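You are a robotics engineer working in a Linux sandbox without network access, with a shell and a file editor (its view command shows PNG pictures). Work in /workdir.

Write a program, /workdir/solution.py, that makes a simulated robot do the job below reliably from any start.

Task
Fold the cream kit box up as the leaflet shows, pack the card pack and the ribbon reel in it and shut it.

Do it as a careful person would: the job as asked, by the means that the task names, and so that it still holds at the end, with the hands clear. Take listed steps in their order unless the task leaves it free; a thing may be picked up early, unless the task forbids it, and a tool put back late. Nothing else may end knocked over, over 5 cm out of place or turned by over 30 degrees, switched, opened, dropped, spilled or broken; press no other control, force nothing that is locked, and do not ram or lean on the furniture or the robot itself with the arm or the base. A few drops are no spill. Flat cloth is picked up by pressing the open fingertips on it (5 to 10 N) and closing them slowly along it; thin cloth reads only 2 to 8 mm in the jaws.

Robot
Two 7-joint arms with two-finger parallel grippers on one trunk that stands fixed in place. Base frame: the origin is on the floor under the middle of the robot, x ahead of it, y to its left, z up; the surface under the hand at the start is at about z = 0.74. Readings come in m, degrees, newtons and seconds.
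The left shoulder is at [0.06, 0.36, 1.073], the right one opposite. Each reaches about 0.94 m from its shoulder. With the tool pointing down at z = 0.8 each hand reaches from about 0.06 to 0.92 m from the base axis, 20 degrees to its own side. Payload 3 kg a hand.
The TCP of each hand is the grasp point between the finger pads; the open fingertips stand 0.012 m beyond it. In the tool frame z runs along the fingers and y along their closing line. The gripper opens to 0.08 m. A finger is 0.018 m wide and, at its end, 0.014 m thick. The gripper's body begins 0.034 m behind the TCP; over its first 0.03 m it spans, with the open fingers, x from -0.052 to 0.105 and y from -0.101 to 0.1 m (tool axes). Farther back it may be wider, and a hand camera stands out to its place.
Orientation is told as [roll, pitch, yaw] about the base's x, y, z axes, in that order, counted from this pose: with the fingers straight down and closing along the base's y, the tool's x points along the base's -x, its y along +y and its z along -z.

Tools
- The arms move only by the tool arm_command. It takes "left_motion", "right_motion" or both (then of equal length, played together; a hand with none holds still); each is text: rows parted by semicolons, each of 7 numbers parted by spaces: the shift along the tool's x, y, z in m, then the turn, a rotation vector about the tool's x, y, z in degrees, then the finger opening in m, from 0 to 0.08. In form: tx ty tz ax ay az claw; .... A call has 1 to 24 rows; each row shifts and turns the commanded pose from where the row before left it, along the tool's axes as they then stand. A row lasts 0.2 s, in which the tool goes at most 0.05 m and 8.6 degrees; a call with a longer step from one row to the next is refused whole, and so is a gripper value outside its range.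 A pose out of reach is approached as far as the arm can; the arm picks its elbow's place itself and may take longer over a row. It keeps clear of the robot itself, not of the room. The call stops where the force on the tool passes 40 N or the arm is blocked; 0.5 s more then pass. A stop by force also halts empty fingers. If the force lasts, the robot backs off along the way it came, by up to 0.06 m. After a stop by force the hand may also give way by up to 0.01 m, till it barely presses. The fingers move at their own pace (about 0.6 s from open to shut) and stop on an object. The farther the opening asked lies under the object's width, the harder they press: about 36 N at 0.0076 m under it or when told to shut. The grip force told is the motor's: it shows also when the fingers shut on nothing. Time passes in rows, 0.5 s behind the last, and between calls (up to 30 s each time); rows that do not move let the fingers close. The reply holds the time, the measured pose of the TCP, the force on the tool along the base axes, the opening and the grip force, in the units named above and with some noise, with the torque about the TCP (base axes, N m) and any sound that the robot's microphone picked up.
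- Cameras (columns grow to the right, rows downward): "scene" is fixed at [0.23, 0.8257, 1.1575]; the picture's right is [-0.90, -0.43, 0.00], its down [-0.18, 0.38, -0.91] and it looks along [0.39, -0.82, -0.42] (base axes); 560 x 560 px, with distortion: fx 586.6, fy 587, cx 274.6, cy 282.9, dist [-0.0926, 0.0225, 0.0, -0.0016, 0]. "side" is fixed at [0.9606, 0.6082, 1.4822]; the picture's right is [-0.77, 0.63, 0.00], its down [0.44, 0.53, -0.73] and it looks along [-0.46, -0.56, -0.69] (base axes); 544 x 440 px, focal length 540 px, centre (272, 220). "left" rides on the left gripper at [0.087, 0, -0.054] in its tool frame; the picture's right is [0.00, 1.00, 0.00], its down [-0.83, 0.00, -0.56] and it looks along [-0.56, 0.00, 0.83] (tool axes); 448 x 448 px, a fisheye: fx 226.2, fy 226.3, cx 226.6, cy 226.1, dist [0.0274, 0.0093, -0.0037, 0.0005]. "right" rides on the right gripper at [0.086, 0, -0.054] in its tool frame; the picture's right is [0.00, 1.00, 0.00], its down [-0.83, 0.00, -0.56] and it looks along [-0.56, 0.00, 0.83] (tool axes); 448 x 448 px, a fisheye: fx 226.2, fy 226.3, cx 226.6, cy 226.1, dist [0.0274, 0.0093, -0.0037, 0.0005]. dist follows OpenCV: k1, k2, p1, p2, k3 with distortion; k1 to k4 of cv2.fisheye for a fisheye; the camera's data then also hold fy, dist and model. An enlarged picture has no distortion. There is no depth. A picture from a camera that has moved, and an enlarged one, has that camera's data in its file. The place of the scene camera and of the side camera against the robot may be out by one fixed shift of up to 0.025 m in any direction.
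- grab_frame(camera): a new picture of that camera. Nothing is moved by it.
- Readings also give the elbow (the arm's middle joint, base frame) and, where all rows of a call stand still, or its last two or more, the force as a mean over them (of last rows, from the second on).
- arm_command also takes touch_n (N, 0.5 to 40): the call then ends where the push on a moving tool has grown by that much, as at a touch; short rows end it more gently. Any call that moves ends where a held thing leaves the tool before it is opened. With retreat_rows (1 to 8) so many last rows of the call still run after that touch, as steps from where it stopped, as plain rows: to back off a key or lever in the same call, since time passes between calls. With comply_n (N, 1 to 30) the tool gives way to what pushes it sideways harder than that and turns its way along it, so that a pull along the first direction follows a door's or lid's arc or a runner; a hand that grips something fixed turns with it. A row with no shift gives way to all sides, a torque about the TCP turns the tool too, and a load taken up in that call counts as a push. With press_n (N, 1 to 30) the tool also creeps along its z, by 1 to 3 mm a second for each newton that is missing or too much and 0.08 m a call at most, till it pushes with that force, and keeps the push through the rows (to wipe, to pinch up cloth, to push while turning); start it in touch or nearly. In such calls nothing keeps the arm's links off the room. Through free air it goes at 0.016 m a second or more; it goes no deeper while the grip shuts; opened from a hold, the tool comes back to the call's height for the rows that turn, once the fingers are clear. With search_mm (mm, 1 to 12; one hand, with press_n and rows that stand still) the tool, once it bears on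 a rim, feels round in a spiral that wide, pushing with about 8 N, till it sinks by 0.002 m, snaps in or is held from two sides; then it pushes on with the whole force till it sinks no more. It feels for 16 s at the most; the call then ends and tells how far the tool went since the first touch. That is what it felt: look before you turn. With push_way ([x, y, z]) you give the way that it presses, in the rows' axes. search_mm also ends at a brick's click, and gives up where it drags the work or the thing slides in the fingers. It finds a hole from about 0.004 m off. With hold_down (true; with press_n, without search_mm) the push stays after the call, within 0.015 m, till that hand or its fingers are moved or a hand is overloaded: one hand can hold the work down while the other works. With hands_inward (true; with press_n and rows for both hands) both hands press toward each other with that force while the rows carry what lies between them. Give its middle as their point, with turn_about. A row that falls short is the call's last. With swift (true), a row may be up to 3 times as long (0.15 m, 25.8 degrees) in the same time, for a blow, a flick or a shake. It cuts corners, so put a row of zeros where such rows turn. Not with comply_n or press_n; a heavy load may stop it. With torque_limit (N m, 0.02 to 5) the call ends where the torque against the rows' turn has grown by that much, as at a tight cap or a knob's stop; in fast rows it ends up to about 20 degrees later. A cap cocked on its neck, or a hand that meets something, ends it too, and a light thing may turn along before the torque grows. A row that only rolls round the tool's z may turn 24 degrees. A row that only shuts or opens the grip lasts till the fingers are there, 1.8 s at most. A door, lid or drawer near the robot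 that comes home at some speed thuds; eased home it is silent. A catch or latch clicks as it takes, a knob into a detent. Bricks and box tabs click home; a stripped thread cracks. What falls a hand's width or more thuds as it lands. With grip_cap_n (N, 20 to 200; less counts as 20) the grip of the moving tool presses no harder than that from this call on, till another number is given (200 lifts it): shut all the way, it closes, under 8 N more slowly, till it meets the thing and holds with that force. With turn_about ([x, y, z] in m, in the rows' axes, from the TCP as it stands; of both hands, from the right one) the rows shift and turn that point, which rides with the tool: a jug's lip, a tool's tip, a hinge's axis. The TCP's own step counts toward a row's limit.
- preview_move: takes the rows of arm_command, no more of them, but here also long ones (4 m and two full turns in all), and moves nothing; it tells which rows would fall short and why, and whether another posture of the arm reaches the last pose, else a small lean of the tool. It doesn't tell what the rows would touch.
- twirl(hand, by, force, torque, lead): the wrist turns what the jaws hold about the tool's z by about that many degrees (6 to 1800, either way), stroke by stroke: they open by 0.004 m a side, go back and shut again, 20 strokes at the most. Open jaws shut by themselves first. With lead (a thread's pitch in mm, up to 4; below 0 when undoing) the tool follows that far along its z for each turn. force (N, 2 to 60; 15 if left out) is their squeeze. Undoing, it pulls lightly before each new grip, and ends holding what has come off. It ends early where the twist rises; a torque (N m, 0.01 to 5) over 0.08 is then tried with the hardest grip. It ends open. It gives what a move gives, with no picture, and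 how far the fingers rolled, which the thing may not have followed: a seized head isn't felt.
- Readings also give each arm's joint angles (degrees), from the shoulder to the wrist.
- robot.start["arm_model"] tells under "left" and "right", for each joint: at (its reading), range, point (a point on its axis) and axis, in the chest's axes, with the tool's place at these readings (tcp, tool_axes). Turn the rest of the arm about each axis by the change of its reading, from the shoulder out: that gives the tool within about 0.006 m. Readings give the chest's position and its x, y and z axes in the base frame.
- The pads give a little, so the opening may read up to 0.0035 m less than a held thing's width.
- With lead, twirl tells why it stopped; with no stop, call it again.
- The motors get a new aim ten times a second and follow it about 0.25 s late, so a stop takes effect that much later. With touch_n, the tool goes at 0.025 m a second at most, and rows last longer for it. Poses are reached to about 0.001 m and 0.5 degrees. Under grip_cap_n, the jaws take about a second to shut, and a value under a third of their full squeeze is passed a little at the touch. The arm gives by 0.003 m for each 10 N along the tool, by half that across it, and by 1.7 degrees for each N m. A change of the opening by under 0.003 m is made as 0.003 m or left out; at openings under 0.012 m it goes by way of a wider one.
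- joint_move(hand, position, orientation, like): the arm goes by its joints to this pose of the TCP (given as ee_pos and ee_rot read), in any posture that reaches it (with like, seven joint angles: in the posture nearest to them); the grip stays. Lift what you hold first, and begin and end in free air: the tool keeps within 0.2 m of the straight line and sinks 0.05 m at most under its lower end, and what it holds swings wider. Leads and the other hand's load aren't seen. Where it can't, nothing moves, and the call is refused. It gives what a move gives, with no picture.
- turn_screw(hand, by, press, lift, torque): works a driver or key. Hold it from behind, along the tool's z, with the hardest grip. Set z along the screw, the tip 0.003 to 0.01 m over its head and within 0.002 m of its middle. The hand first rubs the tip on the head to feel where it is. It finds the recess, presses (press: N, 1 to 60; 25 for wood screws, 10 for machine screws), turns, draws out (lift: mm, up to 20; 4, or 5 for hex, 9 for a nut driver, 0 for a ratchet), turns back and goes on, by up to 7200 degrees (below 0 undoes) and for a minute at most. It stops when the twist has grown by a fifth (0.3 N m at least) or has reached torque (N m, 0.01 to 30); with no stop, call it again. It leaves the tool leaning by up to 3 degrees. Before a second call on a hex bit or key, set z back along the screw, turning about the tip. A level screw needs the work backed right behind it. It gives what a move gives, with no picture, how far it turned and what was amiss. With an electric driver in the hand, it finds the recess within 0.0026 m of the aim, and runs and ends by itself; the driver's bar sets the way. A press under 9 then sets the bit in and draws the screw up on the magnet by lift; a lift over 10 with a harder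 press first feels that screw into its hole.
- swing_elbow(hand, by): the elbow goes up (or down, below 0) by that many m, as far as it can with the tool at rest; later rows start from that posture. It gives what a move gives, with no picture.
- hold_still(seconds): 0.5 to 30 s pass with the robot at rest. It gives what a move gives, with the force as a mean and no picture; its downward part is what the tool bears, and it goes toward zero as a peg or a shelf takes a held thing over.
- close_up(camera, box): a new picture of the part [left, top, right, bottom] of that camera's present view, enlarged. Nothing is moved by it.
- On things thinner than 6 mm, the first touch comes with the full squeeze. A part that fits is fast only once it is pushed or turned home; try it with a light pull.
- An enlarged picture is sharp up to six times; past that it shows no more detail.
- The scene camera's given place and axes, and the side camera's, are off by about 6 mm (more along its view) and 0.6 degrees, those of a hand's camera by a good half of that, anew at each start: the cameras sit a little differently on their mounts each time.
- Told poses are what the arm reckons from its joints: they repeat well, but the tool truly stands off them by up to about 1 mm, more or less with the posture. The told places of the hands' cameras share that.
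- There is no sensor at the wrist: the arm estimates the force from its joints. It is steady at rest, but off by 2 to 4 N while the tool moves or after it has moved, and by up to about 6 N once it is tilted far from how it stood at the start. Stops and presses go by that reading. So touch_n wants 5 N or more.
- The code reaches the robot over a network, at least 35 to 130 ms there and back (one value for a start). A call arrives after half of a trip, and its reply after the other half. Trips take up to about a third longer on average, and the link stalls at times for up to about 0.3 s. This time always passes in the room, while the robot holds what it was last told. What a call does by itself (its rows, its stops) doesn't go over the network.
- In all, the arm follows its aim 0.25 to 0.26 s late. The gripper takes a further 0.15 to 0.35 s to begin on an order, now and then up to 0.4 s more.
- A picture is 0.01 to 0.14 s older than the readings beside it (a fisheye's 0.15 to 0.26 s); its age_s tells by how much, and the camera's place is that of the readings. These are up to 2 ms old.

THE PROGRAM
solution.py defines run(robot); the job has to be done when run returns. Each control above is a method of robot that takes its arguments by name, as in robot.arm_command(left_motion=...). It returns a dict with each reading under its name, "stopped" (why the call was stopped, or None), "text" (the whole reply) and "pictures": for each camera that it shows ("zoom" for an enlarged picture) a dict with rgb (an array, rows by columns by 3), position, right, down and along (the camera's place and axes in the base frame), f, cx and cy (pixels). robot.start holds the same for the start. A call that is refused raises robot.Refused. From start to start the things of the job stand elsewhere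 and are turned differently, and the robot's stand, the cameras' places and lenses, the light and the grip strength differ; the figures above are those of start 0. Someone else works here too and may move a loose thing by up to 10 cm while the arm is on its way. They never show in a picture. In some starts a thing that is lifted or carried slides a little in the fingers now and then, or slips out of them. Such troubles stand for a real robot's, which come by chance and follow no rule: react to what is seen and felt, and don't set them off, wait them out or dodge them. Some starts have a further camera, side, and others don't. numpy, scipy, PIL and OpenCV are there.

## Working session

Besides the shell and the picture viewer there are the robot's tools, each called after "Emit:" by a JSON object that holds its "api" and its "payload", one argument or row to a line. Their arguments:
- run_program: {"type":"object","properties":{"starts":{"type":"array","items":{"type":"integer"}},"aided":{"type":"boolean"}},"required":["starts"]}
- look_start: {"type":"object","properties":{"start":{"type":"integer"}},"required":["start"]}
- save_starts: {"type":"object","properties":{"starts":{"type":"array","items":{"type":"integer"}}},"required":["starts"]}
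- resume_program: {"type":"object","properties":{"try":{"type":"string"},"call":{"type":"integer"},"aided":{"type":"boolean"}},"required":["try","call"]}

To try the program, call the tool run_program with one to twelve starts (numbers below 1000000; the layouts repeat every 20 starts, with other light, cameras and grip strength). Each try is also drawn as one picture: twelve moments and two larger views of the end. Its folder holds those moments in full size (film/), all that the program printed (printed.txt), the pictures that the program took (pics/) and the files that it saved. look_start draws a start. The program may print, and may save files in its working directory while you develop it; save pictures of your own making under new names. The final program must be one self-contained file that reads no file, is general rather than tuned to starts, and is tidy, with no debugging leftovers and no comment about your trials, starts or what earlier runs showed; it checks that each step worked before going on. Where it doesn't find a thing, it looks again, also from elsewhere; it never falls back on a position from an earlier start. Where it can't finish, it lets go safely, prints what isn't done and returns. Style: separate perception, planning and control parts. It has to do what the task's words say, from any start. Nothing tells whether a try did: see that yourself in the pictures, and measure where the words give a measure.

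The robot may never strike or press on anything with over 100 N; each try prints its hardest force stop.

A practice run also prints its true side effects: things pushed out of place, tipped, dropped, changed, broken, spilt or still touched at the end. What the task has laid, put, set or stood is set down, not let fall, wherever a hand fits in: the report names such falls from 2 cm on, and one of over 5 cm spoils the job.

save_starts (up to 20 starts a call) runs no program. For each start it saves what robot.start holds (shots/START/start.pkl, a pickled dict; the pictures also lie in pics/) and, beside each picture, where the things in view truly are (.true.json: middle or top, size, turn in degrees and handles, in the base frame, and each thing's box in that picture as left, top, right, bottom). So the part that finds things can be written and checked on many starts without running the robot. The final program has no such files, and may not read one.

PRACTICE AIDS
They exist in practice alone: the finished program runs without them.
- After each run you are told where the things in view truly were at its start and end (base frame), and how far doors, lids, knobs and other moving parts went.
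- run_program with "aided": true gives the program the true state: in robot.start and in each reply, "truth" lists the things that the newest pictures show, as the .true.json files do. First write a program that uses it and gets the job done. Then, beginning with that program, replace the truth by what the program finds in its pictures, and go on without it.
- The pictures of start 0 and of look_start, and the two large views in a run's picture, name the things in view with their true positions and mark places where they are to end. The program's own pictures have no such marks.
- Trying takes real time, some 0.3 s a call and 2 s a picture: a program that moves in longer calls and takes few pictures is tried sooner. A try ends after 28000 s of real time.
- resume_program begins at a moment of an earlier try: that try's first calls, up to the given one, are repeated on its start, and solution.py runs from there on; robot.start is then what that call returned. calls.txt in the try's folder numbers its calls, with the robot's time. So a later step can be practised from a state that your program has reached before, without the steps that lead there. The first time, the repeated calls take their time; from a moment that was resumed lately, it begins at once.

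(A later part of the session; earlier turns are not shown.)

```bash
cd /workdir; cat src/a_geometry.py src/b_perception.py
```

```text
"""Folds the cream kit box, packs the card pack and the ribbon reel in it and shuts it.

Card springs back, so every crease is bent past its angle by one hand while the other holds
the box down. The hand cameras follow the box and its creases, and each step is checked.

Lengths are in mm, angles in degrees, forces in N. The box frame has its origin on the table
under the middle of the base; X runs across the box, away from the robot, and Y toward the lid.
"""
from collections import namedtuple
from contextlib import suppress
from itertools import product

import cv2
import numpy as np
from scipy.optimize import least_squares
from scipy.spatial.transform import Rotation

# ======================================================================================
# Geometry
# ======================================================================================

LEFT, RIGHT = HANDS = ("left", "right")
NEAR, FAR = -1, 1
X, Y, Z = np.eye(3)
DOWN = np.diag([-1.0, 1.0, -1.0])
TABLE_Z = 740.0
SHOULDERS = {LEFT: np.array([60.0, 360, 1073]), RIGHT: np.array([60.0, -360, 1073])}

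# The gripper, in its tool frame.
TIP = 12.0
HALF_WIDTH = 9.0
THICKNESS = 14.0
WIDE_OPEN = 80.0

Pose = namedtuple("Pose", "position axes gap")


def vec(*values):
    return np.array(values, float)


def unit(vector):
    return vector / np.maximum(np.linalg.norm(vector, axis=-1, keepdims=True), 1e-9)


def heading(angle):
    return vec(np.cos(np.radians(angle)), np.sin(np.radians(angle)))


def turn(axis, angle):
    return cv2.Rodrigues(np.asarray(axis, float) * np.radians(angle))[0]


def attitude(yaw, lean_x=0.0, lean_y=0.0):
    """Axes of a downward tool whose top leans toward +X and +Y by the given angles."""
    return turn(X, -lean_y) @ turn(Y, lean_x) @ turn(Z, yaw) @ DOWN


def at(point, axes, gap=None, tool_point=(0, 0, TIP)):
    """The pose that puts a point of the tool at a point in space. No gap: the jaws stay."""
    return Pose(vec(*point) - axes @ vec(*tool_point), axes, gap)


def moved(pose, shift):
    return pose._replace(position=pose.position + shift)


def blend(first, last, count):
    """count evenly spaced values after first, ending with last."""
    return np.linspace(first, last, count + 1)[1:]


class Unfinished(Exception):
    """The job cannot go on."""


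# ======================================================================================
# The box: panels of the flat blank and the creases between them
# ======================================================================================

CARD = 3.0
MID = CARD / 2
HALF_X, HALF_Y = 86.5, 66.5
WALL = 53.0
WALL_TOP = 7.0
INNER_WALL = 51.0
TAB = 3.0
EAR_HINGE = 63.3
LID = 123.1
WING_HINGE, WING = 82.0, 44.5
FLAP = 44.3
RIM = MID + WALL
LID_HINGE = HALF_Y + WALL
FLAP_HINGE = LID_HINGE + LID
INNER_END = -(HALF_Y + WALL + WALL_TOP + INNER_WALL)

Panel = namedtuple("Panel", "parent hinge outward outline")


def part(kind, side):
    return ("far " if side == FAR else "near ") + kind


def blank_panels():
    def whole(half):
        return np.array(half + [(-x, y) for x, y in reversed(half)], float)

    top, inner = -HALF_Y - WALL, -HALF_Y - WALL - WALL_TOP
    panels = {
        "base": Panel(None, None, None, whole([(HALF_X, -HALF_Y), (HALF_X, HALF_Y)])),
        "front wall": Panel("base", -HALF_Y * Y, -Y,
                            whole([(HALF_X, -HALF_Y), (88, -73), (88, top)])),
        "wall top": Panel("front wall", top * Y, -Y, whole([(84, top), (84, inner)])),
        "inner wall": Panel("wall top", inner * Y, -Y, whole([
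            (83.7, inner), (81, INNER_END), (65.5, INNER_END), (63.5, INNER_END - TAB),
            (31.5, INNER_END - TAB), (29.5, INNER_END)])),
        "back wall": Panel("base", HALF_Y * Y, Y, whole([(HALF_X, HALF_Y), (HALF_X, LID_HINGE)])),
        "lid": Panel("back wall", LID_HINGE * Y, Y, whole([(82.5, LID_HINGE), (82.5, FLAP_HINGE)])),
        "flap": Panel("lid", FLAP_HINGE * Y, Y, whole([(77, FLAP_HINGE), (65.3, FLAP_HINGE + FLAP)])),
    }
    side_wall = np.array([(HALF_X, -63.5), (HALF_X + WALL, -63.5), (HALF_X + WALL, 63.5), (HALF_X, 63.5)])
    ear = np.array([(89.5, EAR_HINGE), (137.3, EAR_HINGE), (137.3, 103), (128, 123), (89.5, 123)])
    wing = np.array([(WING_HINGE, 125.5), (90.5, 127.5), (100, 133.5), (108.5, 143), (118, 158),
                     (WING_HINGE + WING, 175), (WING_HINGE + WING, 219), (WING_HINGE, 236)])
    for side in (NEAR, FAR):
        wall = part("side", side)
        panels[wall] = Panel("base", side * HALF_X * X, side * X, side_wall * (side, 1))
        panels[part("front ear", side)] = Panel(wall, -EAR_HINGE * Y, -Y, ear * (side, -1))
        panels[part("back ear", side)] = Panel(wall, EAR_HINGE * Y, Y, ear * (side, 1))
        panels[part("wing", side)] = Panel("lid", side * WING_HINGE * X, side * X, wing * (side, 1))
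    return panels


PANELS = blank_panels()
CREASES = [name for name in PANELS if name != "base"]


class Box:
    """Where the box stands and how far each crease is folded."""

    def __init__(self, x, y, yaw, angles=None):
        self.x, self.y, self.yaw = float(x), float(y), float(yaw)
        self.angles = dict(angles or dict.fromkeys(CREASES, 0.0))
        self.place = vec(x, y, yaw)
        self.origin = vec(x, y, TABLE_Z)
        self.axes = turn(Z, yaw)

    def placed(self, x, y, yaw):
        return Box(x, y, yaw, self.angles)

    def folded(self, angles):
        return Box(self.x, self.y, self.yaw, {**self.angles, **angles})

    def to_world(self, pose):
        return Pose(self.origin + self.axes @ pose.position, self.axes @ pose.axes, pose.gap)

    def from_world(self, pose):
        return Pose((pose.position - self.origin) @ self.axes, self.axes.T @ pose.axes, pose.gap)

    def frames(self):
        """For each panel, the rotation and shift from flat blank to world coordinates."""
        frames = {"base": (self.axes, self.origin)}
        for name in CREASES:
            parent, hinge, outward, _ = PANELS[name]
            axes, shift = frames[parent]
            fold = turn((outward[1], -outward[0], 0), self.angles[name])
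            pivot = hinge + MID * Z
            frames[name] = axes @ fold, shift + axes @ (pivot - fold @ pivot)
        return frames


# ======================================================================================
# Perception: the hand cameras' pictures
# ======================================================================================

FIELD_OF_VIEW = 60.0


def hand_blocks(gap):
    """Low and high corners of blocks that enclose a gripper, in its tool frame."""
    fingers = [((-half_x, side * (gap / 2 + out) - half_y, -40), (half_x, side * (gap / 2 + out) + half_y, end))
               for side in (-1, 1) for half_x, out, half_y, end in ((12, 8, 11, 14), (14, 17, 20, -8))]
    return np.array(fingers + [((-56, -105, -250), (25, 105, -31))], float)


def crosses(origin, points, low, high):
    """Whether the line from origin to each point passes through an axis-aligned block."""
    way = points - origin + 1e-9
    first, second = (low - origin) / way, (high - origin) / way
    enter, leave = np.minimum(first, second).max(axis=-1), np.maximum(first, second).min(axis=-1)
    return np.maximum(enter, 0) < np.minimum(leave, 1)


def sample(image, pixels):
    """The image's values at pixel positions of any shape."""
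    flat = pixels.reshape(-1, 2).astype(np.float32)
    rows = np.pad(flat, ((0, 256 - len(flat) % 256), (0, 0))).reshape(-1, 256, 2)
    values = cv2.remap(image, rows, None, cv2.INTER_LINEAR, borderMode=cv2.BORDER_REPLICATE)
    return values.reshape(-1, *image.shape[2:])[:len(flat)].reshape(pixels.shape[:-1] + image.shape[2:])


class View:
    """One picture of a hand camera, with both hands' poses when it was taken."""

    def __init__(self, hand, picture, poses, error):
        self.hand, self.poses, self.trust = hand, poses, 1.0
        self.told_position = 1000 * vec(*picture["position"])
        self.told_axes = np.array([picture[key] for key in ("right", "down", "along")], float).T
        self.focal, self.centre = vec(picture["f"], picture["fy"]), vec(picture["cx"], picture["cy"])
        self.distortion = picture["dist"]
        self.rgb = cv2.GaussianBlur(np.asarray(picture["rgb"], np.float32), (0, 0), 0.6)
        self.blue = np.ascontiguousarray(self.rgb[..., 2])
        self.mount(error)

    def mount(self, error):
        """Corrects the camera's told place by a shift and a turn along its own axes."""
        self.position = self.told_position + self.told_axes @ error[:3]
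        self.axes = self.told_axes @ turn(error[3:], 1)

    def project(self, points):
        local = (points - self.position) @ self.axes
        aside = np.maximum(np.hypot(local[..., 0], local[..., 1]), 1e-9)
        angle = np.minimum(np.arctan2(aside, local[..., 2]), 1.4)
        bent = angle * (1 + sum(k * angle ** (2 * power + 2) for power, k in enumerate(self.distortion)))
        return self.centre + self.focal * local[..., :2] * (bent / aside)[..., None]

    def sees(self, points):
        """Whether points lie within the picture and clear of both hands."""
        pixels = self.project(points)
        seen = unit(points - self.position) @ self.axes[:, 2] > heading(FIELD_OF_VIEW)[0]
        seen &= np.all((pixels > 6) & (pixels < vec(*self.blue.shape[::-1]) - 7), axis=-1)
        for position, axes, gap in self.poses.values():
            origin, local = (self.position - position) @ axes, (points - position) @ axes
            for low, high in hand_blocks(gap):
                seen &= ~crosses(origin, local, low, high)
        return seen

    def colours(self, points):
        """The logarithms of red, green and blue at points; NaN where they are out of sight."""
        return np.where(self.sees(points), np.moveaxis(np.log(sample(self.rgb, self.project(points)) + 4), -1, 0),
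                        np.nan)


def level_grid(centre, count, cell):
    """A level square of points round centre, count cells to each side."""
    steps = np.arange(-count, count + 1) * cell
    return centre + steps[:, None, None] * X + steps[:, None] * Y


# ======================================================================================
# Perception: fitting the box's edges to the pictures
# ======================================================================================

NAMES = list(PANELS)
LABEL_CORNER = vec(-150, -190)

# Relative brightness, in blue, of what meets at an edge.
CUT_TONE, TABLE_TONE = -0.15, 0.25


def panel_labels():
    """The flat blank as a map of panel numbers, 1 mm a cell; -1 beside it."""
    labels = np.full((490, 300), -1, np.int32)
    for number, panel in enumerate(PANELS.values()):
        cv2.fillPoly(labels, [np.int32((panel.outline - LABEL_CORNER) * 8)], number, shift=3)
    return labels


LABELS = panel_labels()


def panel_at(points):
    cells = np.clip(np.round(points - LABEL_CORNER), 0, vec(*LABELS.shape[::-1]) - 1).astype(int)
    return LABELS[cells[..., 1], cells[..., 0]]


def border_samples(spacing=7.0):
    """Points on the panels' borders: place, outward way, panel, and the panel joined there or -1."""
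    rows = []
    for number, panel in enumerate(PANELS.values()):
        for first, last in zip(panel.outline, np.roll(panel.outline, -1, axis=0)):
            count, outward = int(np.linalg.norm(last - first) / spacing), unit(last - first)[::-1] * (1, -1)
            for point in first + np.outer((np.arange(count) + 0.5) / count, last - first):
                way = outward if panel_at(point - 2 * outward) == number else -outward
                other = panel_at(point + 2 * way)
                joined = other >= 0 and PANELS[NAMES[max(number, other)]].parent == NAMES[min(number, other)]
                rows.append(((*point, MID), (*way, 0), number, other if joined else -1))
    return [np.array(column) for column in zip(*rows)]


BORDER, OUTWARD, OWNER, JOINED = border_samples()


def stacked_frames(box):
    axes, shifts = zip(*box.frames().values())
    return np.array(axes), np.array(shifts)


def carried(axes, vectors):
    return np.einsum("nij,nj->ni", axes, vectors)


def first_hits(axes, shifts, origin, points):
    """The first panel on the ray from origin through each point (-1: none), and how far off it is."""
    starts = np.einsum("pji,pj->pi", axes, origin - shifts)[:, None]
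    ways = unit(points - origin) @ axes + 1e-9
    distance = (np.where(starts[..., 2] > MID, CARD, 0) - starts[..., 2]) / ways[..., 2]
    within = panel_at(starts[..., :2] + distance[..., None] * ways[..., :2]) == np.arange(len(axes))[:, None]
    distance = np.where(within & (distance > 0), distance, np.inf)
    return np.where(np.isfinite(distance.min(axis=0)), distance.argmin(axis=0), -1), distance.min(axis=0)


class Edges:
    """The stretches of panel borders that a view should show, and how each should look.

    Across a border lie the panel's face, its dark cut edge if that is in sight, and the
    background. Faces are bright where they look up and dim where they stand.
    """

    def __init__(self, view, box):
        axes, shifts = stacked_frames(box)
        facing = np.sign(np.einsum("pj,pj->p", axes[:, :, 2], view.position - shifts) - MID + 1e-9)
        tones = np.r_[np.interp(facing * axes[:, 2, 2], (0.1, 0.75), (0.1, 1.0)), TABLE_TONE]
        folds = np.clip([0, *box.angles.values()], 0, 100)[np.maximum(OWNER, JOINED)] * (JOINED >= 0)
        flat = BORDER + MID * facing[OWNER, None] * (Z - np.tan(np.radians(folds / 2))[:, None] * OUTWARD)

        points = carried(axes[OWNER], flat) + shifts[OWNER]
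        across = facing[OWNER, None] * unit(np.cross(points - view.position,
                                                     carried(axes[OWNER], np.cross(Z, OUTWARD))))
        cut = np.maximum(-CARD * facing[OWNER] * (axes[OWNER, :, 2] * across).sum(axis=1), 0) * (JOINED < 0)
        pixels = view.project(points)
        normals = view.project(points + across) - pixels
        scale = np.maximum(np.linalg.norm(normals, axis=1), 1e-3)

        clear, heights = view.sees(points), []
        for offset, neighbour in ((-2 / scale, OWNER), (cut + 2 / scale, JOINED)):
            hit, distance = first_hits(axes, shifts, view.position, points + offset[:, None] * across)
            clear &= (hit == OWNER) | (hit == neighbour) | (distance > np.linalg.norm(points - view.position, axis=1))
            heights.append(tones[hit] - CUT_TONE)
        fall, rise = heights
        contrast = np.sqrt(np.abs(fall ** 2 + rise ** 2 - 2 * fall * rise * np.exp(-(cut * scale / 2.4) ** 2)))
        use = clear & (contrast > 0.33)

        self.view, self.owner, self.flat = view, OWNER[use], flat[use]
        self.pixels, self.normals, self.cut = pixels[use], unit(normals[use]), (cut * scale)[use]
        self.fall, self.rise = fall[use] / contrast[use], rise[use] / contrast[use]
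        self.spread = np.hypot(0.8, 0.6 * scale[use])
        self.reach = self.offsets = self.strengths = None

    def match(self, reach):
        """Finds each edge within reach pixels along its normal, and its strength from 0 to 1."""
        self.reach, steps = reach, np.arange(-reach - 1.0, reach + 1.1, 0.5)
        sideways = np.arange(-3, 3.1, 1.5)[:, None, None, None] * (self.normals[:, None, ::-1] * (1, -1))

        def profile(start):
            line = self.pixels[:, None] + (start[:, None] + steps)[..., None] * self.normals[:, None]
            return sample(self.view.blue, line + sideways).mean(axis=0)

        near, far = profile(0 * self.cut), profile(self.cut)
        response = (self.rise[:, None] * (far[:, 3:] - far[:, :-3]) - self.fall[:, None] * (near[:, 3:] - near[:, :-3]))
        response /= (near + far).mean(axis=1, keepdims=True) / 2 + 12
        steps = steps[3:] - 0.75
        inner = response[:, 1:-1]
        peaks = np.where((inner >= response[:, :-2]) & (inner >= response[:, 2:]), inner, 0)
        rows, best = np.arange(len(peaks)), np.argmax(peaks * (1 - 0.5 * (steps[1:-1] / reach) ** 2), axis=1)
        before, peak, after = (response[rows, best + k] for k in range(3))
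        self.offsets = steps[best + 1] + np.clip(0.25 * (after - before) / (2 * peak - before - after + 1e-6), -1, 1)
        self.strengths = np.clip((peaks[rows, best] - 0.04) / 0.1, 0, 1)
        return self

    def misses(self, axes, shifts):
        """How far the box with these frames lies off the edges that were found; large misses count less."""
        pixels = self.view.project(carried(axes[self.owner], self.flat) + shifts[self.owner])
        misses = self.strengths * (((pixels - self.pixels) * self.normals).sum(axis=1) - self.offsets) / self.spread
        return self.view.trust * np.sign(misses) * self.reach / 4 * np.sqrt(np.log1p((4 * misses / self.reach) ** 2))


def support(views, box):
    """For each expected stretch of edge, from 0 to 1, how well the pictures bear it out."""
    found = [Edges(view, box).match(4) for view in views]
    return np.concatenate([edges.strengths * np.exp(-(edges.offsets / edges.spread / 2) ** 2) for edges in found])


def merit(views, box):
    return (support(views, box) - 0.3).sum()


def borne_out(views, box, least):
    values = support(views, box)
    return len(values) >= 30 and values.mean() > least


def refine(views, box, reaches, creases=()):
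    """Fits the box's place and the named creases to the edges found near it."""
    def varied(change):
        bent = start.folded({name: start.angles[name] + bend for name, bend in zip(creases, change[3:])})
        return bent.placed(*(start.place + change[:3]))

    def residuals(change):
        frames = stacked_frames(varied(change))
        return np.concatenate([edges.misses(*frames) for edges in found] + [change / spread])

    start, spread = box, np.r_[3, 3, 1, np.full(len(creases), 3)]
    change = np.zeros(len(spread))
    for reach in reaches:
        found = [Edges(view, box).match(reach) for view in views]
        change = least_squares(residuals, change, x_scale=spread, max_nfev=8).x
        box = varied(change)
    return box


def scan_crease(views, box, name):
    """The box with this crease at another angle, if the pictures bear that out clearly better."""
    best = max((box.folded({name: angle}) for angle in range(-16, 97, 4)), key=lambda trial: merit(views, trial))
    return best if merit(views, best) > merit(views, box) + 5 else box


def measure(views, box, usual):
    """The box near its last place, with the creases that were to go to their usual angles."""
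    trials = [box.folded(usual), box] if usual else [box]
    box = max((refine(views, trial, (8, 4)) for trial in trials), key=lambda trial: merit(views, trial))
    box = refine(views, box, (4,), list(usual))
    for name in CREASES:
        if name in usual:
            box = scan_crease(views, box, name)
    return refine(views, box, (5, 4), list(usual))


def search(views, box, reach, turns):
    """Three likely places near the box's, where its upturned faces are brighter than their surroundings."""
    axes, shifts = stacked_frames(box.placed(0, 0, 0))
    level = np.abs(axes[:, 2, 2]) > 0.6
    use = level[OWNER] & ((JOINED < 0) | ~level[JOINED])
    pairs = np.array([carried(axes[OWNER], BORDER + way * OUTWARD) + shifts[OWNER] for way in (-10, 10)])[:, use]
    heights, layers = np.unique(np.round((pairs[0, :, 2] - TABLE_Z) / 12) * 12, return_inverse=True)
    cell, margin, count = 7.0, 45, int(reach / 7)
    grid = level_grid(box.origin, count + margin, cell)
    maps = np.array([[view.colours(grid + height * Z)[2] for view in views] for height in heights], np.float32)
    windows = np.lib.stride_tricks.sliding_window_view(maps, (2 * count + 1,) * 2, axis=(2, 3))
    yaws, scores = box.yaw + np.arange(-turns, turns + 1, 3), []
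    for yaw in yaws:
        inside, outside = (windows[layers, :, cells[:, 0], cells[:, 1]]
                           for cells in np.round(pairs @ turn(Z, yaw).T / cell).astype(int) + margin)
        scores.append(np.nansum(np.clip(inside - outside, -0.7, 0.7), axis=(0, 1)))
    scores, places = np.array(scores), []
    for _ in range(3):
        best = np.unravel_index(np.argmax(scores), scores.shape)
        places.append(box.placed(*grid[margin + best[1], margin + best[2], :2], yaws[best[0]]))
        scores[tuple(slice(max(index - 2, 0), index + 3) for index in best)] = -np.inf
    return [refine(views, place, (12, 7, 4)) for place in places]


def fit_mounts(views, box):
    """Each hand camera's error of mounting, and the flat blank's place, from several views of it."""
    def apply(values):
        errors = dict(zip(HANDS, values[3:].reshape(2, 6)))
        for view in views:
            view.mount(errors[view.hand])
        return errors, box.placed(*(box.place + values[:3]))

    def residuals(values):
        frames = stacked_frames(apply(values)[1])
        return np.concatenate([edges.misses(*frames) for edges in found] + [3 * values / spread])

    spread = np.r_[50, 50, 20, np.tile((2.5, 2.5, 2.5, 0.3, 0.3, 0.3), 2)]
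    values = np.zeros(len(spread))
    for reach in (14, 8, 4, 3):
        found = [Edges(view, apply(values)[1]).match(reach) for view in views]
        values = least_squares(residuals, values, x_scale=spread, max_nfev=10).x
    return apply(values)


# ======================================================================================
# Perception: the table and the goods
# ======================================================================================

def mean_of_seen(values, axis):
    return np.nansum(values, axis) / np.maximum(np.isfinite(values).sum(axis), 1)


def distance_to(mask, cell):
    return cell * cv2.distanceTransform(np.uint8(~mask), cv2.DIST_L2, 5)


class Table:
    """A map of the table: its near edge, and whatever lies on it beside the blank."""

    CELL = 3.0

    def __init__(self, views, box):
        grid = level_grid(vec(560, 60, TABLE_Z), 150, self.CELL)
        self.corner = grid[0, 0, :2]
        x, y = grid[:, 0, 0], grid[0, :, 1]
        beside = distance_to(panel_at(((grid - box.origin) @ box.axes)[..., :2]) >= 0, self.CELL)
        colours = np.array([view.colours(grid) for view in views])
        colours[..., beside < 9] = np.nan
        colours -= np.ma.median(np.ma.masked_invalid(colours[..., beside < 60]), axis=2).filled(0)[..., None, None]

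        shade = np.clip(colours[:, 0][..., np.abs(y - box.y) < 300], -1, 0)
        steps = mean_of_seen(shade[:, 2:] - shade[:, :-2], (0, 2))
        self.near_edge = x[1 + np.argmax(steps * (x[1:-1] < box.x))]

        red, green, _ = mean_of_seen(colours, 0)
        paleness = cv2.GaussianBlur(1.15 * green - red, (0, 0), 0.8)
        on_top = (grid[..., 0] > self.near_edge + 9) & (beside >= 9)
        wood = on_top & (beside < 120) & (np.abs(paleness) < 0.1)
        terms = np.concatenate([grid[..., :2], np.ones(beside.shape + (1,))], axis=-1)
        paleness -= terms @ np.linalg.lstsq(terms[wood], paleness[wood], rcond=None)[0]
        taken = np.uint8(on_top & ((paleness > 0.1) | (paleness < -0.2)))
        taken = cv2.morphologyEx(taken, cv2.MORPH_OPEN, np.ones((3, 3)))
        _, blobs, stats, _ = cv2.connectedComponentsWithStats(taken)
        taken &= stats[blobs, cv2.CC_STAT_AREA] > 120
        taken = cv2.morphologyEx(taken, cv2.MORPH_CLOSE, np.ones((21, 21))) > 0
        self.distance = np.minimum(distance_to(taken, self.CELL), 100) - distance_to(~taken, self.CELL)

    def room(self, points):
        """The distance from points (x, y) to the nearest thing; negative within one."""
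        return sample(self.distance, ((points - self.corner) / self.CELL)[..., ::-1])


Goods = namedtuple("Goods", "width tint mark")
Thing = namedtuple("Thing", "top yaw misfit")

# Each is known by the mark in the middle of its top: a pink band, a teal disc.
GOODS = {"card pack": Goods(55.0, vec(1, -2, 1), vec(28, 54)),
         "ribbon reel": Goods(52.0, vec(-1, 1, 0) / 2.5, vec(44, 44))}
GOODS_HEIGHT = 16.0
BOARD = 8.0


def find_marks(view, name, around, reach):
    """Patches of that thing's colour and size on the level plane round a point.

    The yaw is that of a hand which closes along the patch's length.
    """
    cell = max(0.6, reach / 220)
    grid = level_grid(around, int(reach / cell), cell)
    colours = view.colours(grid)
    seen = np.isfinite(colours[0])
    if not seen.any():
        return
    colours = np.nan_to_num(colours - np.median(colours[:, seen], axis=1)[:, None, None])
    tint = np.tensordot(GOODS[name].tint, colours, 1) * (colours[2] > -0.9)
    for least in (0.12, 0.17, 0.23, 0.3):
        mask = np.uint8(cv2.GaussianBlur(np.float32(tint > least), (0, 0), 3 / cell) > 0.5)
        for contour in cv2.findContours(mask, cv2.RETR_EXTERNAL, cv2.CHAIN_APPROX_NONE)[0]:
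            _, size, _ = cv2.minAreaRect(contour)
            misfit = np.linalg.norm(np.sort(size) * cell / GOODS[name].mark - 1)
            if misfit < 0.3:
                m = cv2.moments(contour)
                top = grid[0, 0] + cell * vec(m["m01"], m["m10"], 0) / m["m00"]
                length = np.degrees(np.arctan2(2 * m["mu11"], m["mu02"] - m["mu20"])) / 2
                yield Thing(top, (length - 30) % 180 - 60 if name == "card pack" else 0.0, misfit)


class Eyes:
    """Takes pictures with the hand cameras and tells what they show."""

    def __init__(self, robot, arms):
        self.robot, self.arms = robot, arms
        self.errors = dict.fromkeys(HANDS, np.zeros(6))
        self.survey, self.latest = [], []

    def views(self, hands=HANDS):
        poses = {hand: self.arms.pose(hand) for hand in HANDS}
        self.latest = [View(hand, self.robot.grab_frame(camera=hand)["pictures"][hand], poses, self.errors[hand])
                       for hand in hands]
        return self.latest

    def find_blank(self):
        views = self.survey = self.views()
        box = max(search(views, Box(540, 90, 0), 240, 60), key=lambda trial: merit(views, trial))
        return box if borne_out(views, box, 0.45) else None

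    def add_views(self):
        self.survey = self.survey + self.views()

    def calibrate(self, box):
        """Corrects the cameras' places by the survey's views; None if these do not agree."""
        errors, box = fit_mounts(self.survey, box)
        if not all(borne_out(self.survey[first:first + 2], box, 0.7) for first in range(0, len(self.survey), 2)):
            return None
        self.errors = errors
        return box

    def map_table(self, box):
        return Table(self.survey, box)

    def follow(self, box, usual, holder):
        """The box, if it is still about where it was. A hand that presses down carries its camera less truly."""
        views = self.views()
        for view in views:
            view.trust = 0.4 if view.hand == holder else 1.0
        box = measure(views, box, usual)
        return box if borne_out(views, box, 0.5) else None

    def find_box(self, box, usual):
        """The box, even if it has been moved."""
        views = self.views()
        trials = [measure(views, box, usual)]
        if not borne_out(views, trials[0], 0.75):
            places = search(views, box, 140, 36) + search(views, box.folded(usual), 140, 36)
            trials.append(measure(views, max(places, key=lambda trial: merit(views, trial)), usual))
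        box = max(trials, key=lambda trial: merit(views, trial))
        return box if borne_out(views, box, 0.55) else None

    def find_thing(self, name, around, reach):
        """That thing, as the latest views show it with its top at the height of around."""
        marks = [mark for view in self.latest for mark in find_marks(view, name, around, reach)]
        if not marks:
            return None
        best = min(marks, key=lambda mark: mark.misfit)
        alike = [mark.top for mark in marks if np.linalg.norm(mark.top - best.top) < 8]
        return best._replace(top=np.median(alike, axis=0))
```

```bash
cd /workdir; cat src/x_hook.py src/y_see.py dev/res.py dev/exp.sh /tmp/exp.py dev/rec.py dev/sum.py; ls runs | tail -20
```

```text
# ---------------------------------------------------------------- practice hook
import json, pickle, traceback
np.set_printoptions(precision=1, suppress=True, linewidth=200)
def log(*a):
    with open('log.txt','a') as f: print(*a,file=f)
TRUE_NAMES={'front wall':'front wall','wall top':'wall top','inner wall':'inner wall','back wall':'back wall','lid':'lid','flap':'lid flap'}
for _s,_w in ((NEAR,'left'),(FAR,'right')):
    TRUE_NAMES.update({part('side',_s):_w+' side',part('front ear',_s):_w+' front ear',part('back ear',_s):_w+' back ear',part('wing',_s):_w+' lid wing'})
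SHORT={n:''.join(w[0] for w in n.split()) for n in CREASES}; SHORT.update({'front wall':'FW','wall top':'WT','inner wall':'IW','back wall':'BW','lid':'L','flap':'F'})
class Rec:
    def __init__(s,robot,n=0):
        s.robot=robot; s.start=robot.start; s.n=n; s.T={}; s.calls=[]; s.note(robot.start); s.last=robot.start; s.Refused=robot.Refused
    def note(s,r):
        for t in r.get('truth',[]): s.T[t['name'].replace('cream kit box ','')]=dict(t,n=s.n)
    def __getattr__(s,name):
        def call(**kw):
            r=getattr(s.robot,name)(**kw); s.n+=1; s.note(r)
            if 'left_ee_pos' in r: s.last=r
            s.calls.append((s.n,name,kw,{k:v for k,v in r.items() if k not in ('pictures','truth','text')},{k:t.get('now') for k,t in s.T.items() if 'now' in t and t['n']==s.n},s.T.get('cream kit box')))
            extra=[l for l in r.get('text','').split('\n') if l.strip() and not l.startswith(('t:','left_','right_','chest','left joints','right joints','stops so far'))]
            if extra and name not in ('grab_frame','close_up') and 'touch_n' not in kw: log(f'   #{s.n} !',' / '.join(extra)[-160:])
            return r
        return call
    def true_box(s,old=None,fresh=3):
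        T=s.T
        if 'cream kit box' not in T: return None
        b=T['cream kit box']; ang={n:(T[t]['now'] if t in T else 0.0) for n,t in TRUE_NAMES.items()}
        box=Box(b['centre'][0]*1000,b['centre'][1]*1000,b['yaw'],ang)
        use=[n for n in ('front wall','back wall','lid','flap','near side','far side','wall top') if TRUE_NAMES[n] in T and T[TRUE_NAMES[n]]['n']==b['n']]
        F=box.frames(); A=np.array([box.origin]+[F[n][0]@(PANELS[n].hinge+MID*Z)+F[n][1] for n in use])[:,:2]
        B=np.array([b['centre']]+[T[TRUE_NAMES[n]]['pivot'] for n in use])[:,:2]*1000
        a,c=A-A.mean(0),B-B.mean(0); d=np.degrees(np.arctan2((a[:,0]*c[:,1]-a[:,1]*c[:,0]).sum(),(a*c).sum()+1e4))
        o=B.mean(0)+turn(Z,d)[:2,:2]@(A[0]-A.mean(0))
        return Box(o[0],o[1],box.yaw+d,ang)
def brief(box,old=None):
    return f"({box.x:.1f},{box.y:.1f},{box.yaw:.1f}) "+' '.join(f'{SHORT[n]}={a:.0f}' for n,a in box.angles.items() if abs(a-(old.angles[n] if old else 0))>1.5)
def practise(robot,cls,first=None,last=None,n=0,prepare=None):
    global REC,P
    if 'arm_model' not in robot.start: robot.start['arm_model']=ARM_MODEL
    REC=Rec(robot,n); P=cls(REC)
    try:
        if prepare: prepare(P)
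        else: P.survey(); P.park(); P.inspect({})
        stages=P.stages(); names=[s.what for s in stages]; i0=[i for i,s in enumerate(names) if first in s][0] if first else 0; i1=[i for i,s in enumerate(names) if last in s][0] if last else len(names)
        for st in stages[i0:i1+1]:
            def action(st=st):
                log(f'== #{REC.n} t={REC.last["t"]:.0f} {st.what}')
                try: st.action()
                except Blocked as e:
                    log(f'BLOCKED #{REC.n}',str(e)[:60],[f'{f.name}:{f.lineno}' for f in traceback.extract_tb(e.__traceback__)[1:] if f.name not in ('move','travel')]); raise
            P.carry_out(st._replace(action=action))
        log(f'== #{REC.n} end',brief(REC.true_box()) if REC.true_box() else '')
    except Exception as e:
        log(f'FAIL #{REC.n}',repr(e)[:200],[f'{f.name}:{f.lineno}' for f in traceback.extract_tb(e.__traceback__)[1:]],'\n  ',brief(REC.true_box()) if REC.true_box() else '','\n  ',REC.last['left_joint angles'],REC.last['right_joint angles'],REC.last['left_ft_force'],REC.last['right_ft_force'])
        REC.grab_frame(camera='scene')
    pickle.dump(REC.calls,open('rec.pkl','wb'))
def from_truth(P):
    P.box=P.eyes.shoot('resume'); P.table=TrueTable(REC.T,P.box); P.goal=P.box.place
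ARM_MODEL={'left': {'at': [17.8, 14.94, 4.77, 103.96, -1.48, 61.18, 23.02], 'range': [[-164.0, 164.0], [-99.0, 99.0], [-164.0, 164.0], [6.0, 174.0], [-164.0, 164.0], [-33.0, 179.0], [-209.0, 119.0]], 'point': [[0.06, 0.36, 0.0], [0.06, 0.36, 0.0], [0.1376, 0.3351, 0.3053], [0.2111, 0.3043, 0.2841], [0.5579, 0.1586, 0.171], [0.5579, 0.1586, 0.171], [0.6388, 0.1241, 0.064]], 'axis': [[0.0, 0.0, -1.0], [0.3057, 0.9521, 0.0], [-0.2455, 0.0788, -0.9662], [0.3812, 0.9242, -0.0215], [-0.8057, 0.3436, 0.4826], [0.3928, 0.9196, 0.0011], [0.0, -0.0012, 1.0]], 'slides': [False, False, False, False, False, False, False], 'tcp': [0.6388, 0.1243, -0.036], 'tool_axes': [[-1.0, 0.0019, 0.0], [0.0019, 1.0, 0.0012], [0.0, 0.0012, -1.0]]}, 'right': {'at': [2.01, -28.75, 4.63, 147.84, 2.53, 60.84, 4.8], 'range': [[-164.0, 164.0], [-99.0, 99.0], [-164.0, 164.0], [6.0, 174.0], [-164.0, 164.0], [-33.0, 179.0], [-209.0, 119.0]], 'point': [[0.06, -0.36, 0.0], [0.06, -0.36, 0.0], [-0.0919, -0.3653, 0.277], [-0.0201, -0.3562, 0.3166], [0.3538, -0.3209, 0.2016], [0.3538, -0.3209, 0.2016], [0.4415, -0.3135, 0.0946]], 'axis': [[0.0, 0.0, 1.0], [-0.0351, 0.9994, 0.0], [-0.4807, -0.0169, 0.8767], [-0.1057, 0.9936, -0.0388], [0.8703, 0.0736, -0.4869], [-0.0844, 0.9964, -0.0003], [0.0004, -0.0003, -1.0]], 'slides': [False, False, False, False, False, False, False], 'tcp': [0.4416, -0.3135, -0.0054], 'tool_axes': [[-1.0, -0.0007, -0.0004], [-0.0007, 1.0, -0.0003], [0.0004, -0.0003, -1.0]]}}
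RealEyes=Eyes
class Eyes(RealEyes):
    count={'left':0,'right':0}; old=None; holder=None
    def views(s,hands=HANDS):
        V=RealEyes.views(s,hands); s.idx={}
        for h in hands: s.count[h]+=1; s.idx[h]=s.count[h]
        return V
    def note(s,tag,found=None,prior=None,expected=None,name=None):
        b=s.robot.true_box(); T=s.robot.T
        with open('looks.jsonl','a') as f:
            print(json.dumps(dict(tag=tag,n=s.robot.n,idx=s.idx,box=b and [b.x,b.y,b.yaw],angles=b and b.angles,expected=expected,name=name,holder=s.holder,errors={h:list(e) for h,e in s.errors.items()},
                found=found and [found.x,found.y,found.yaw,found.angles],prior=prior and [prior.x,prior.y,prior.yaw,prior.angles],things={k:T.get(k) for k in ('card pack','ribbon reel','goods board','leaflet')},
                hands={h:[list(s.arms.pose(h).position),s.arms.pose(h).axes.tolist(),s.arms.pose(h).gap] for h in HANDS})),file=f)
        if tag in ('calib','thing'): return
        if found is None: log(f'  #{s.robot.n} {tag} LOST',brief(b) if b else ''); return
        sup=support(s.latest,found).mean()
        diff=(f'err{np.round(found.place-b.place,1)} '+' '.join(f'{SHORT[n]}:{found.angles[n]:.0f}/{a:.0f}' for n,a in b.angles.items() if abs(a-found.angles[n])>4.5 and n in (expected or {}))) if b else ''
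        if tag!='look' or expected or sup<0.7 or (b and np.abs(found.place-b.place).max()>2): log(f'  #{s.robot.n} {tag} {brief(found,s.old)} s{sup:.2f} {diff}',f"tilt{T['cream kit box']['tilt']}" if b and T['cream kit box']['tilt'] else ''); s.old=found
    def find_blank(s): r=RealEyes.find_blank(s); s.note('survey',r); return r
    def add_views(s): RealEyes.add_views(s); s.note('calib')
    def calibrate(s,box):
        r=RealEyes.calibrate(s,box); b=s.robot.true_box(); log('  calib',r and brief(r),r and b and np.round(r.place-b.place,1)); return r
    def map_table(s,b):
        t=RealEyes.map_table(s,b); log('  edge',t.near_edge,'goal',choose_place(t)); return t
    def follow(s,box,usual,holder): s.holder=holder; r=RealEyes.follow(s,box,usual,holder); s.note('look',r,box,usual); return r
    def find_box(s,box,usual): r=RealEyes.find_box(s,box,usual); s.note('PARK',r,box,usual); return r
    def find_thing(s,name,around,reach):
        r=RealEyes.find_thing(s,name,around,reach); s.note('thing',name=[name,list(around),reach]); t=s.robot.T.get(name)
        if r or reach!=70: log(f'  #{s.robot.n} {name[:4]} r{reach}',r and f'{r.top} yaw{r.yaw:.0f} m{r.misfit:.2f}',t and r and f"err{r.top-vec(*t['centre'])*1000-8*Z} {(r.yaw-t['yaw'])%180-90:.0f} tilt{t['tilt']}")
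        return r
def recall(run_looks,errors,goal=None):
    def prepare(P):
        P.eyes.errors={h:vec(*e) for h,e in errors.items()}; P.box=Box(*run_looks); P.goal=P.box.place; P.eyes.views()
    return prepare
"""res.py RUN CALL 'first' ['last'] [extra code]: build solution.py to resume a recorded run at a call"""
import sys,json,subprocess,pickle
run,call,first=sys.argv[1],int(sys.argv[2]),sys.argv[3]; last=sys.argv[4] if len(sys.argv)>4 and sys.argv[4] else None
extra=sys.argv[5] if len(sys.argv)>5 else ''
L=[json.loads(l) for l in open(f'/workdir/runs/{run}/looks.jsonl')]
d=[x for x in L if x['n']<=call and x['found']][-1]
body=f"practise(robot,Packer,first={first!r},last={last!r},n={call},prepare=prep)"
pre=f"def prep(P):\n    recall({d['found']},{d['errors']})(P)\n"+''.join('    '+l+'\n' for l in extra.split('\n') if l)
subprocess.run(['/workdir/dev/build.sh','see',body,pre])
#!/bin/bash
# exp.sh RUN CALL 'code with P' : resume build that runs only the given code (helpers in /tmp/exp.py)
cd /workdir; python dev/res.py $1 $2 "shut" "" "$3
raise Unfinished('end')"
python - <<'F'
s=open('/workdir/solution.py').read(); open('/workdir/solution.py','w').write(s+open('/tmp/exp.py').read())
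F
def where(P,tag):
    REC.grab_frame(camera='right'); t=REC.T['ribbon reel']; h=P.arms.pose(RIGHT)
    log(tag,'reel',vec(*t['centre'])*1000,'tilt',t['tilt'],'in tool',(vec(*t['centre'])*1000-h.position)@h.axes,'gap',round(h.gap,1),'F',P.arms.force(RIGHT),'z',round(h.position[2],1))
def up(P,v,**k): P.arms.move({RIGHT:[moved(P.arms.aim[RIGHT],vec(*v))]},settle=2,**k)
def trial(P,h,gap=43):
    t=REC.T['ribbon reel']; th=Thing(vec(*t['centre'])*1000,0.0,0)
    P.arms.travel({RIGHT:[over_thing(th,8+h,66.0)]},step=5,settle=2); z=P.arms.pose(RIGHT).position[2]-760
    P.arms.jaws(RIGHT,gap); g=P.arms.pose(RIGHT).gap; f=REC.last['right_gripper_force']
    P.arms.jaws(RIGHT,66); REC.grab_frame(camera='right'); t=REC.T['ribbon reel']
    off=(vec(*t['centre'])*1000-P.arms.pose(RIGHT).position)[1]
    log(f'h{h} z{z:.1f} ask{gap} gap{g:.1f} f{f:.0f} off{off:.1f} tilt{t["tilt"]}'); return abs(off)>4
def free(P):
    P.arms.move({RIGHT:[moved(P.arms.aim[RIGHT],-5*Z)]},step=2,settle=2); where(P,'pressed')
    P.arms.jaws(RIGHT,80); where(P,'wide')
    up(P,(0,0,12),step=3); where(P,'up')
def spin(P,v,**k):
    a=P.arms.aim[RIGHT]; P.arms.move({RIGHT:[a._replace(axes=a.axes@turn(vec(*v),1))]},settle=2,**k)
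import sys,pickle,numpy as np
np.set_printoptions(precision=1,suppress=True,linewidth=200)
d,a,b=sys.argv[1],int(sys.argv[2]),int(sys.argv[3]); names=sys.argv[4:]
for n,name,kw,r,ang,box in pickle.load(open(f'/workdir/runs/{d}/rec.pkl','rb')):
    if a<=n<=b and 'left_ee_pos' in r and name!='grab_frame':
        o=f'#{n}'
        for h in ('left','right'):
            if h+'_motion' in kw or name!='arm_command': o+=f" {h[0].upper()}{np.array(r[h+'_ee_pos'])*1000} F{np.array(r[h+'_ft_force'])} g{r[h+'_finger_gap']*1000:.0f}"+(f" q{np.round(r[h+'_joint angles']).astype(int)}" if 'q' in names else '')
        print(o,np.round(np.array(box['centre'][:2])*1000).astype(int),int(box['yaw']),f"t{box['tilt']}" if box['tilt'] else '',' '.join(f"{ang.get(k)}" for k in names if k!='q'),r.get('heard') or '')
"""sum.py RUN: what was unusual in each start of a run"""
import sys,glob,re,collections
for d in sorted(glob.glob(f'/workdir/runs/{sys.argv[1]}_*')):
    L=open(d+'/log.txt').read().split('\n')
    st=[re.sub(r'== #\d+ t=\d+ ','',l) for l in L if re.match(r'== #\d+ t=',l)]
    rep=[f'{k}x{v}' for k,v in collections.Counter(st).items() if v>1]
    sup=[(float(m[1]),l.split()[0]) for l in L if (m:=re.search(r' s(\d\.\d\d) ',l))]
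    err=[(max(abs(float(v)) for v in m[1].split()[:2]),l.split()[0]) for l in L if (m:=re.search(r's\d\.\d\d err\[(.*?)\]',l)) and 'survey' not in l]
    print('---',d.split('/')[-1],next((l.strip() for l in L if 'edge ' in l and 'goal' in l),''),'minsup',min(sup,default=None),'maxerr',max(err,default=None),rep)
    for i,l in enumerate(L):
        if any(k in l for k in ('BLOCKED','LOST','FAIL',' end ')) or (' ! ' in l and 'click, click' not in l and 'left the tool' not in l) or re.search(r'r(380|130|60) None',l): print('  ',l.strip()[:170])
        if 'FAIL' in l: print('  ',L[i+1].strip())
062_start11
062_start15
062_start7
063_start0
063_start7
064_start0
064_start15
064_start6
065_start15
066_start0
067_start0
068_start11
068_start13
068_start17
068_start2
068_start3
068_start4
069_start3
070_start3
071_start3
```

```bash
cd /workdir; python dev/rec.py 068_start2 228 300 'front wall' 'wall top' 'inner wall' 'left side' 'right side' | cut -c1-170 | head -50; echo; grep -n "roll the" runs/068_start*/log.txt
```

```text
#229 R[434.  -72.8 877. ] F[ 1.4 -1.3 -1.2] g80 [439  96] -1  46.9 11.8 21.9 86.2 86.5 
#230 L[444.1 316.3 901.5] F[-0.5 -2.6  1.4] g80 [439  96] -1  46.9 11.8 21.9 None None 
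#231 L[444.2 316.1 901.3] F[-0.6 -3.4 -0.2] g80 R[434.  -72.8 877. ] F[ 1.3 -1.  -0.6] g80 [439  96] -1  46.9 11.8 21.9 None None 
#232 L[442.4 247.2 820.6] F[-0.2 -1.3  2.6] g80 [439  96] -1  46.9 11.8 21.9 None None 
#233 L[441.3 249.1 765.4] F[ 1.5 -2.5  2.7] g80 [439  96] -1  46.9 11.8 21.9 None None 
#234 L[441.2 249.1 759.4] F[ 1.2 -2.4  3.6] g80 [439  96] -1  46.9 11.8 21.9 None None 
#235 L[441.  249.  757.8] F[ 2.5 -6.3 22.3] g80 [439  96] -1  46.8 11.8 21.9 None None 
#236 L[441.  249.  757.7] F[ 3.2 -5.3 27.9] g80 [439  96] -1  46.8 11.8 21.9 None None 
#239 R[433.5 -82.  791.3] F[1.1 1.1 1.1] g44 [439  96] -1  46.8 11.8 21.9 None None 
#240 R[436.9  39.9 813.6] F[ 0.  -1.9  6.2] g44 [439  96] -1  90.5 36.1 53.3 None None 
#241 R[436.8  42.2 771.8] F[-0.2  0.9  2.6] g44 [439  96] -1  87.9 82.2 61.9 88.5 88.5 
#242 R[437.   43.3 771.4] F[0.8 0.5 2.2] g34 [439  96] -1  88.0 82.5 65.6 88.6 88.6 
#243 R[436.9  39.3 770.3] F[-1.8 -2.5  2.4] g22 [439  96] -1  89.8 88.3 72.7 89.1 89.1 
#244 R[436.7  37.5 771.9] F[ 0.  -1.2  3.7] g19 [439  96] -1 t1 88.9 85.2 79.6 88.9 88.9 
#245 R[436.5  35.6 771.9] F[-1.2  2.4  3.5] g15 [439  96] -1  89.6 74.8 95.3 88.6 88.5 
#246 R[436.9  33.  772.1] F[-1.8 -1.2  7.9] g9 [439  96] -1  90.0 70.7 109.3 88.4 88.4 
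#247 L[440.7 249.3 757.7] F[ 1.9 -4.5 26.9] g80 R[436.9  33.1 772.1] F[-1.4 -1.   7.7] g9 [439  96] -1  90.0 70.8 109.3 88.4 88.4 
#248 R[436.7  33.  772.1] F[ 0.1  2.2 -0.3] g12 [439  96] -1  89.8 69.7 108.0 88.4 None 
#249 R[436.2  33.  767.5] F[0.2 4.3 2.6] g12 [439  96] -1  89.8 69.7 107.7 88.4 None 
#250 R[436.4  33.3 765.2] F[-0.8  4.7  2.4] g12 [439  96] -1  89.8 69.7 107.7 88.4 None 
#251 R[436.4  33.  764. ] F[-0.1  5.7  3.3] g13 [439  96] -1  89.8 69.7 107.7 88.4 None 
#252 R[436.4  33.  763.9] F[0.7 6.3 7.6] g13 [439  96] -1  89.8 69.8 107.7 88.4 None 
#253 R[436.5  33.  763.8] F[ 1.6  6.6 11.4] g13 [439  96] -1  89.8 69.8 107.7 88.4 None 
#254 R[436.5  32.9 763.8] F[ 2.   7.  15.4] g12 [439  96] -1  89.8 69.8 107.7 88.4 None 
#255 R[436.5  33.  763.7] F[ 0.4  5.7 20.3] g12 [439  96] -1  89.8 69.9 107.7 88.4 None 
#256 R[436.5  33.  763.7] F[ 1.3  6.  24.3] g12 [439  96] -1  89.8 69.9 107.7 88.4 None 
#257 R[436.5  32.9 763.6] F[ 2.6  7.  25.9] g12 [439  96] -1  89.8 70.0 107.6 88.4 None 
#258 R[436.5  32.9 763.6] F[ 2.   6.3 28.4] g12 [439  96] -1  89.8 70.0 107.6 88.4 None 
#259 R[436.5  32.9 763.6] F[ 2.   6.4 28.3] g12 [439  96] -1  89.8 70.0 107.6 88.4 None 
#260 R[436.4  32.9 763.6] F[-0.4  4.5 29.3] g12 [439  96] -1  89.8 70.0 107.6 88.4 None 
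#261 R[436.4  32.9 763.6] F[ 0.2  4.9 27.1] g12 [439  96] -1  89.8 70.0 107.6 88.3 None 
#262 R[436.4  32.8 763.6] F[ 2.6  7.  25.9] g12 [439  96] -1  89.8 70.0 107.6 88.3 None 
#263 R[436.5  33.7 769.2] F[-1.6  1.2 -1.6] g12 [439  96] -1 t2 89.8 69.7 107.9 88.3 None 
#264 R[436.4  33.6 769. ] F[ 0.2  0.9 -0.6] g9 [439  96] -1 t1 90.0 70.2 109.9 88.4 None 
#265 L[440.5 249.4 757.7] F[-0.3 -6.5 27.9] g80 R[436.3  33.6 769. ] F[-0.2  0.9 -0.7] g9 [439  96] -1 t1 90.0 70.2 109.9 88.3 None 
#266 R[436.2  33.8 770.1] F[ 0.3  1.6 -1.2] g12 [439  96] -1 t1 89.8 69.6 107.7 88.3 None 
#267 R[436.3  32.9 766.7] F[-0.9  5.1 -0.1] g13 [439  96] -1  89.8 69.6 107.9 88.3 None 
#268 R[436.3  32.8 765.1] F[0.8 4.3 0.7] g13 [439  96] -1  89.8 69.6 108.0 88.3 None 
#269 R[435.6  33.  763.8] F[-0.6  3.7  3. ] g12 [439  96] -1  89.8 69.7 108.0 88.3 None 
#270 R[435.7  32.9 763.7] F[-0.2  5.2  7.2] g13 [439  96] -1  89.8 69.7 108.0 88.3 None 
#271 R[435.7  32.9 763.6] F[ 0.6  5.8 11.1] g13 [439  96] -1  89.8 69.7 108.0 88.3 None 
#272 R[435.7  32.8 763.5] F[ 0.4  5.6 15.4] g13 [439  96] -1  89.8 69.8 107.9 88.3 None 
#273 R[435.7  32.8 763.5] F[ 1.8  6.5 19.2] g12 [439  96] -1 t1 89.8 69.8 107.9 88.3 None 
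#274 R[435.7  32.8 763.5] F[-0.7  6.8 23.8] g12 [439  96] -1 t1 89.8 69.9 107.9 88.3 None 
#275 R[435.7  32.8 763.4] F[ 1.   5.5 27.9] g12 [439  96] -1 t1 89.8 69.9 107.8 88.3 None 
#276 R[435.7  32.8 763.4] F[ 0.9  5.5 27.9] g12 [439  96] -1 t1 89.8 69.9 107.8 88.3 None 
#277 R[435.7  32.8 763.4] F[ 1.   5.5 27.9] g12 [438  96] -1 t1 89.8 69.9 107.8 88.3 None 
#278 R[435.6  32.8 763.4] F[ 0.8  5.4 28. ] g12 [438  96] -1 t1 89.8 69.9 107.8 88.3 None 
#279 R[435.6  32.7 763.4] F[ 0.9  5.3 28.1] g12 [438  96] -1 t1 89.8 69.9 107.8 88.3 None 
#280 R[435.6  32.7 763.4] F[ 0.7  5.3 28. ] g12 [438  96] -1 t1 89.8 70.0 107.8 88.3 None 

runs/068_start11/log.txt:20:== #224 t=497 roll the front wall in and lock its tabs
runs/068_start13/log.txt:20:== #225 t=485 roll the front wall in and lock its tabs
runs/068_start17/log.txt:22:== #247 t=517 roll the front wall in and lock its tabs
runs/068_start2/log.txt:22:== #228 t=499 roll the front wall in and lock its tabs
runs/068_start2/log.txt:24:== #313 t=652 roll the front wall in and lock its tabs
runs/068_start2/log.txt:28:== #331 t=688 roll the front wall in and lock its tabs
runs/068_start2/log.txt:32:== #349 t=723 roll the front wall in and lock its tabs
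runs/068_start2/log.txt:36:== #366 t=757 roll the front wall in and lock its tabs
runs/068_start3/log.txt:23:== #253 t=527 roll the front wall in and lock its tabs
runs/068_start4/log.txt:19:== #227 t=508 roll the front wall in and lock its tabs
```

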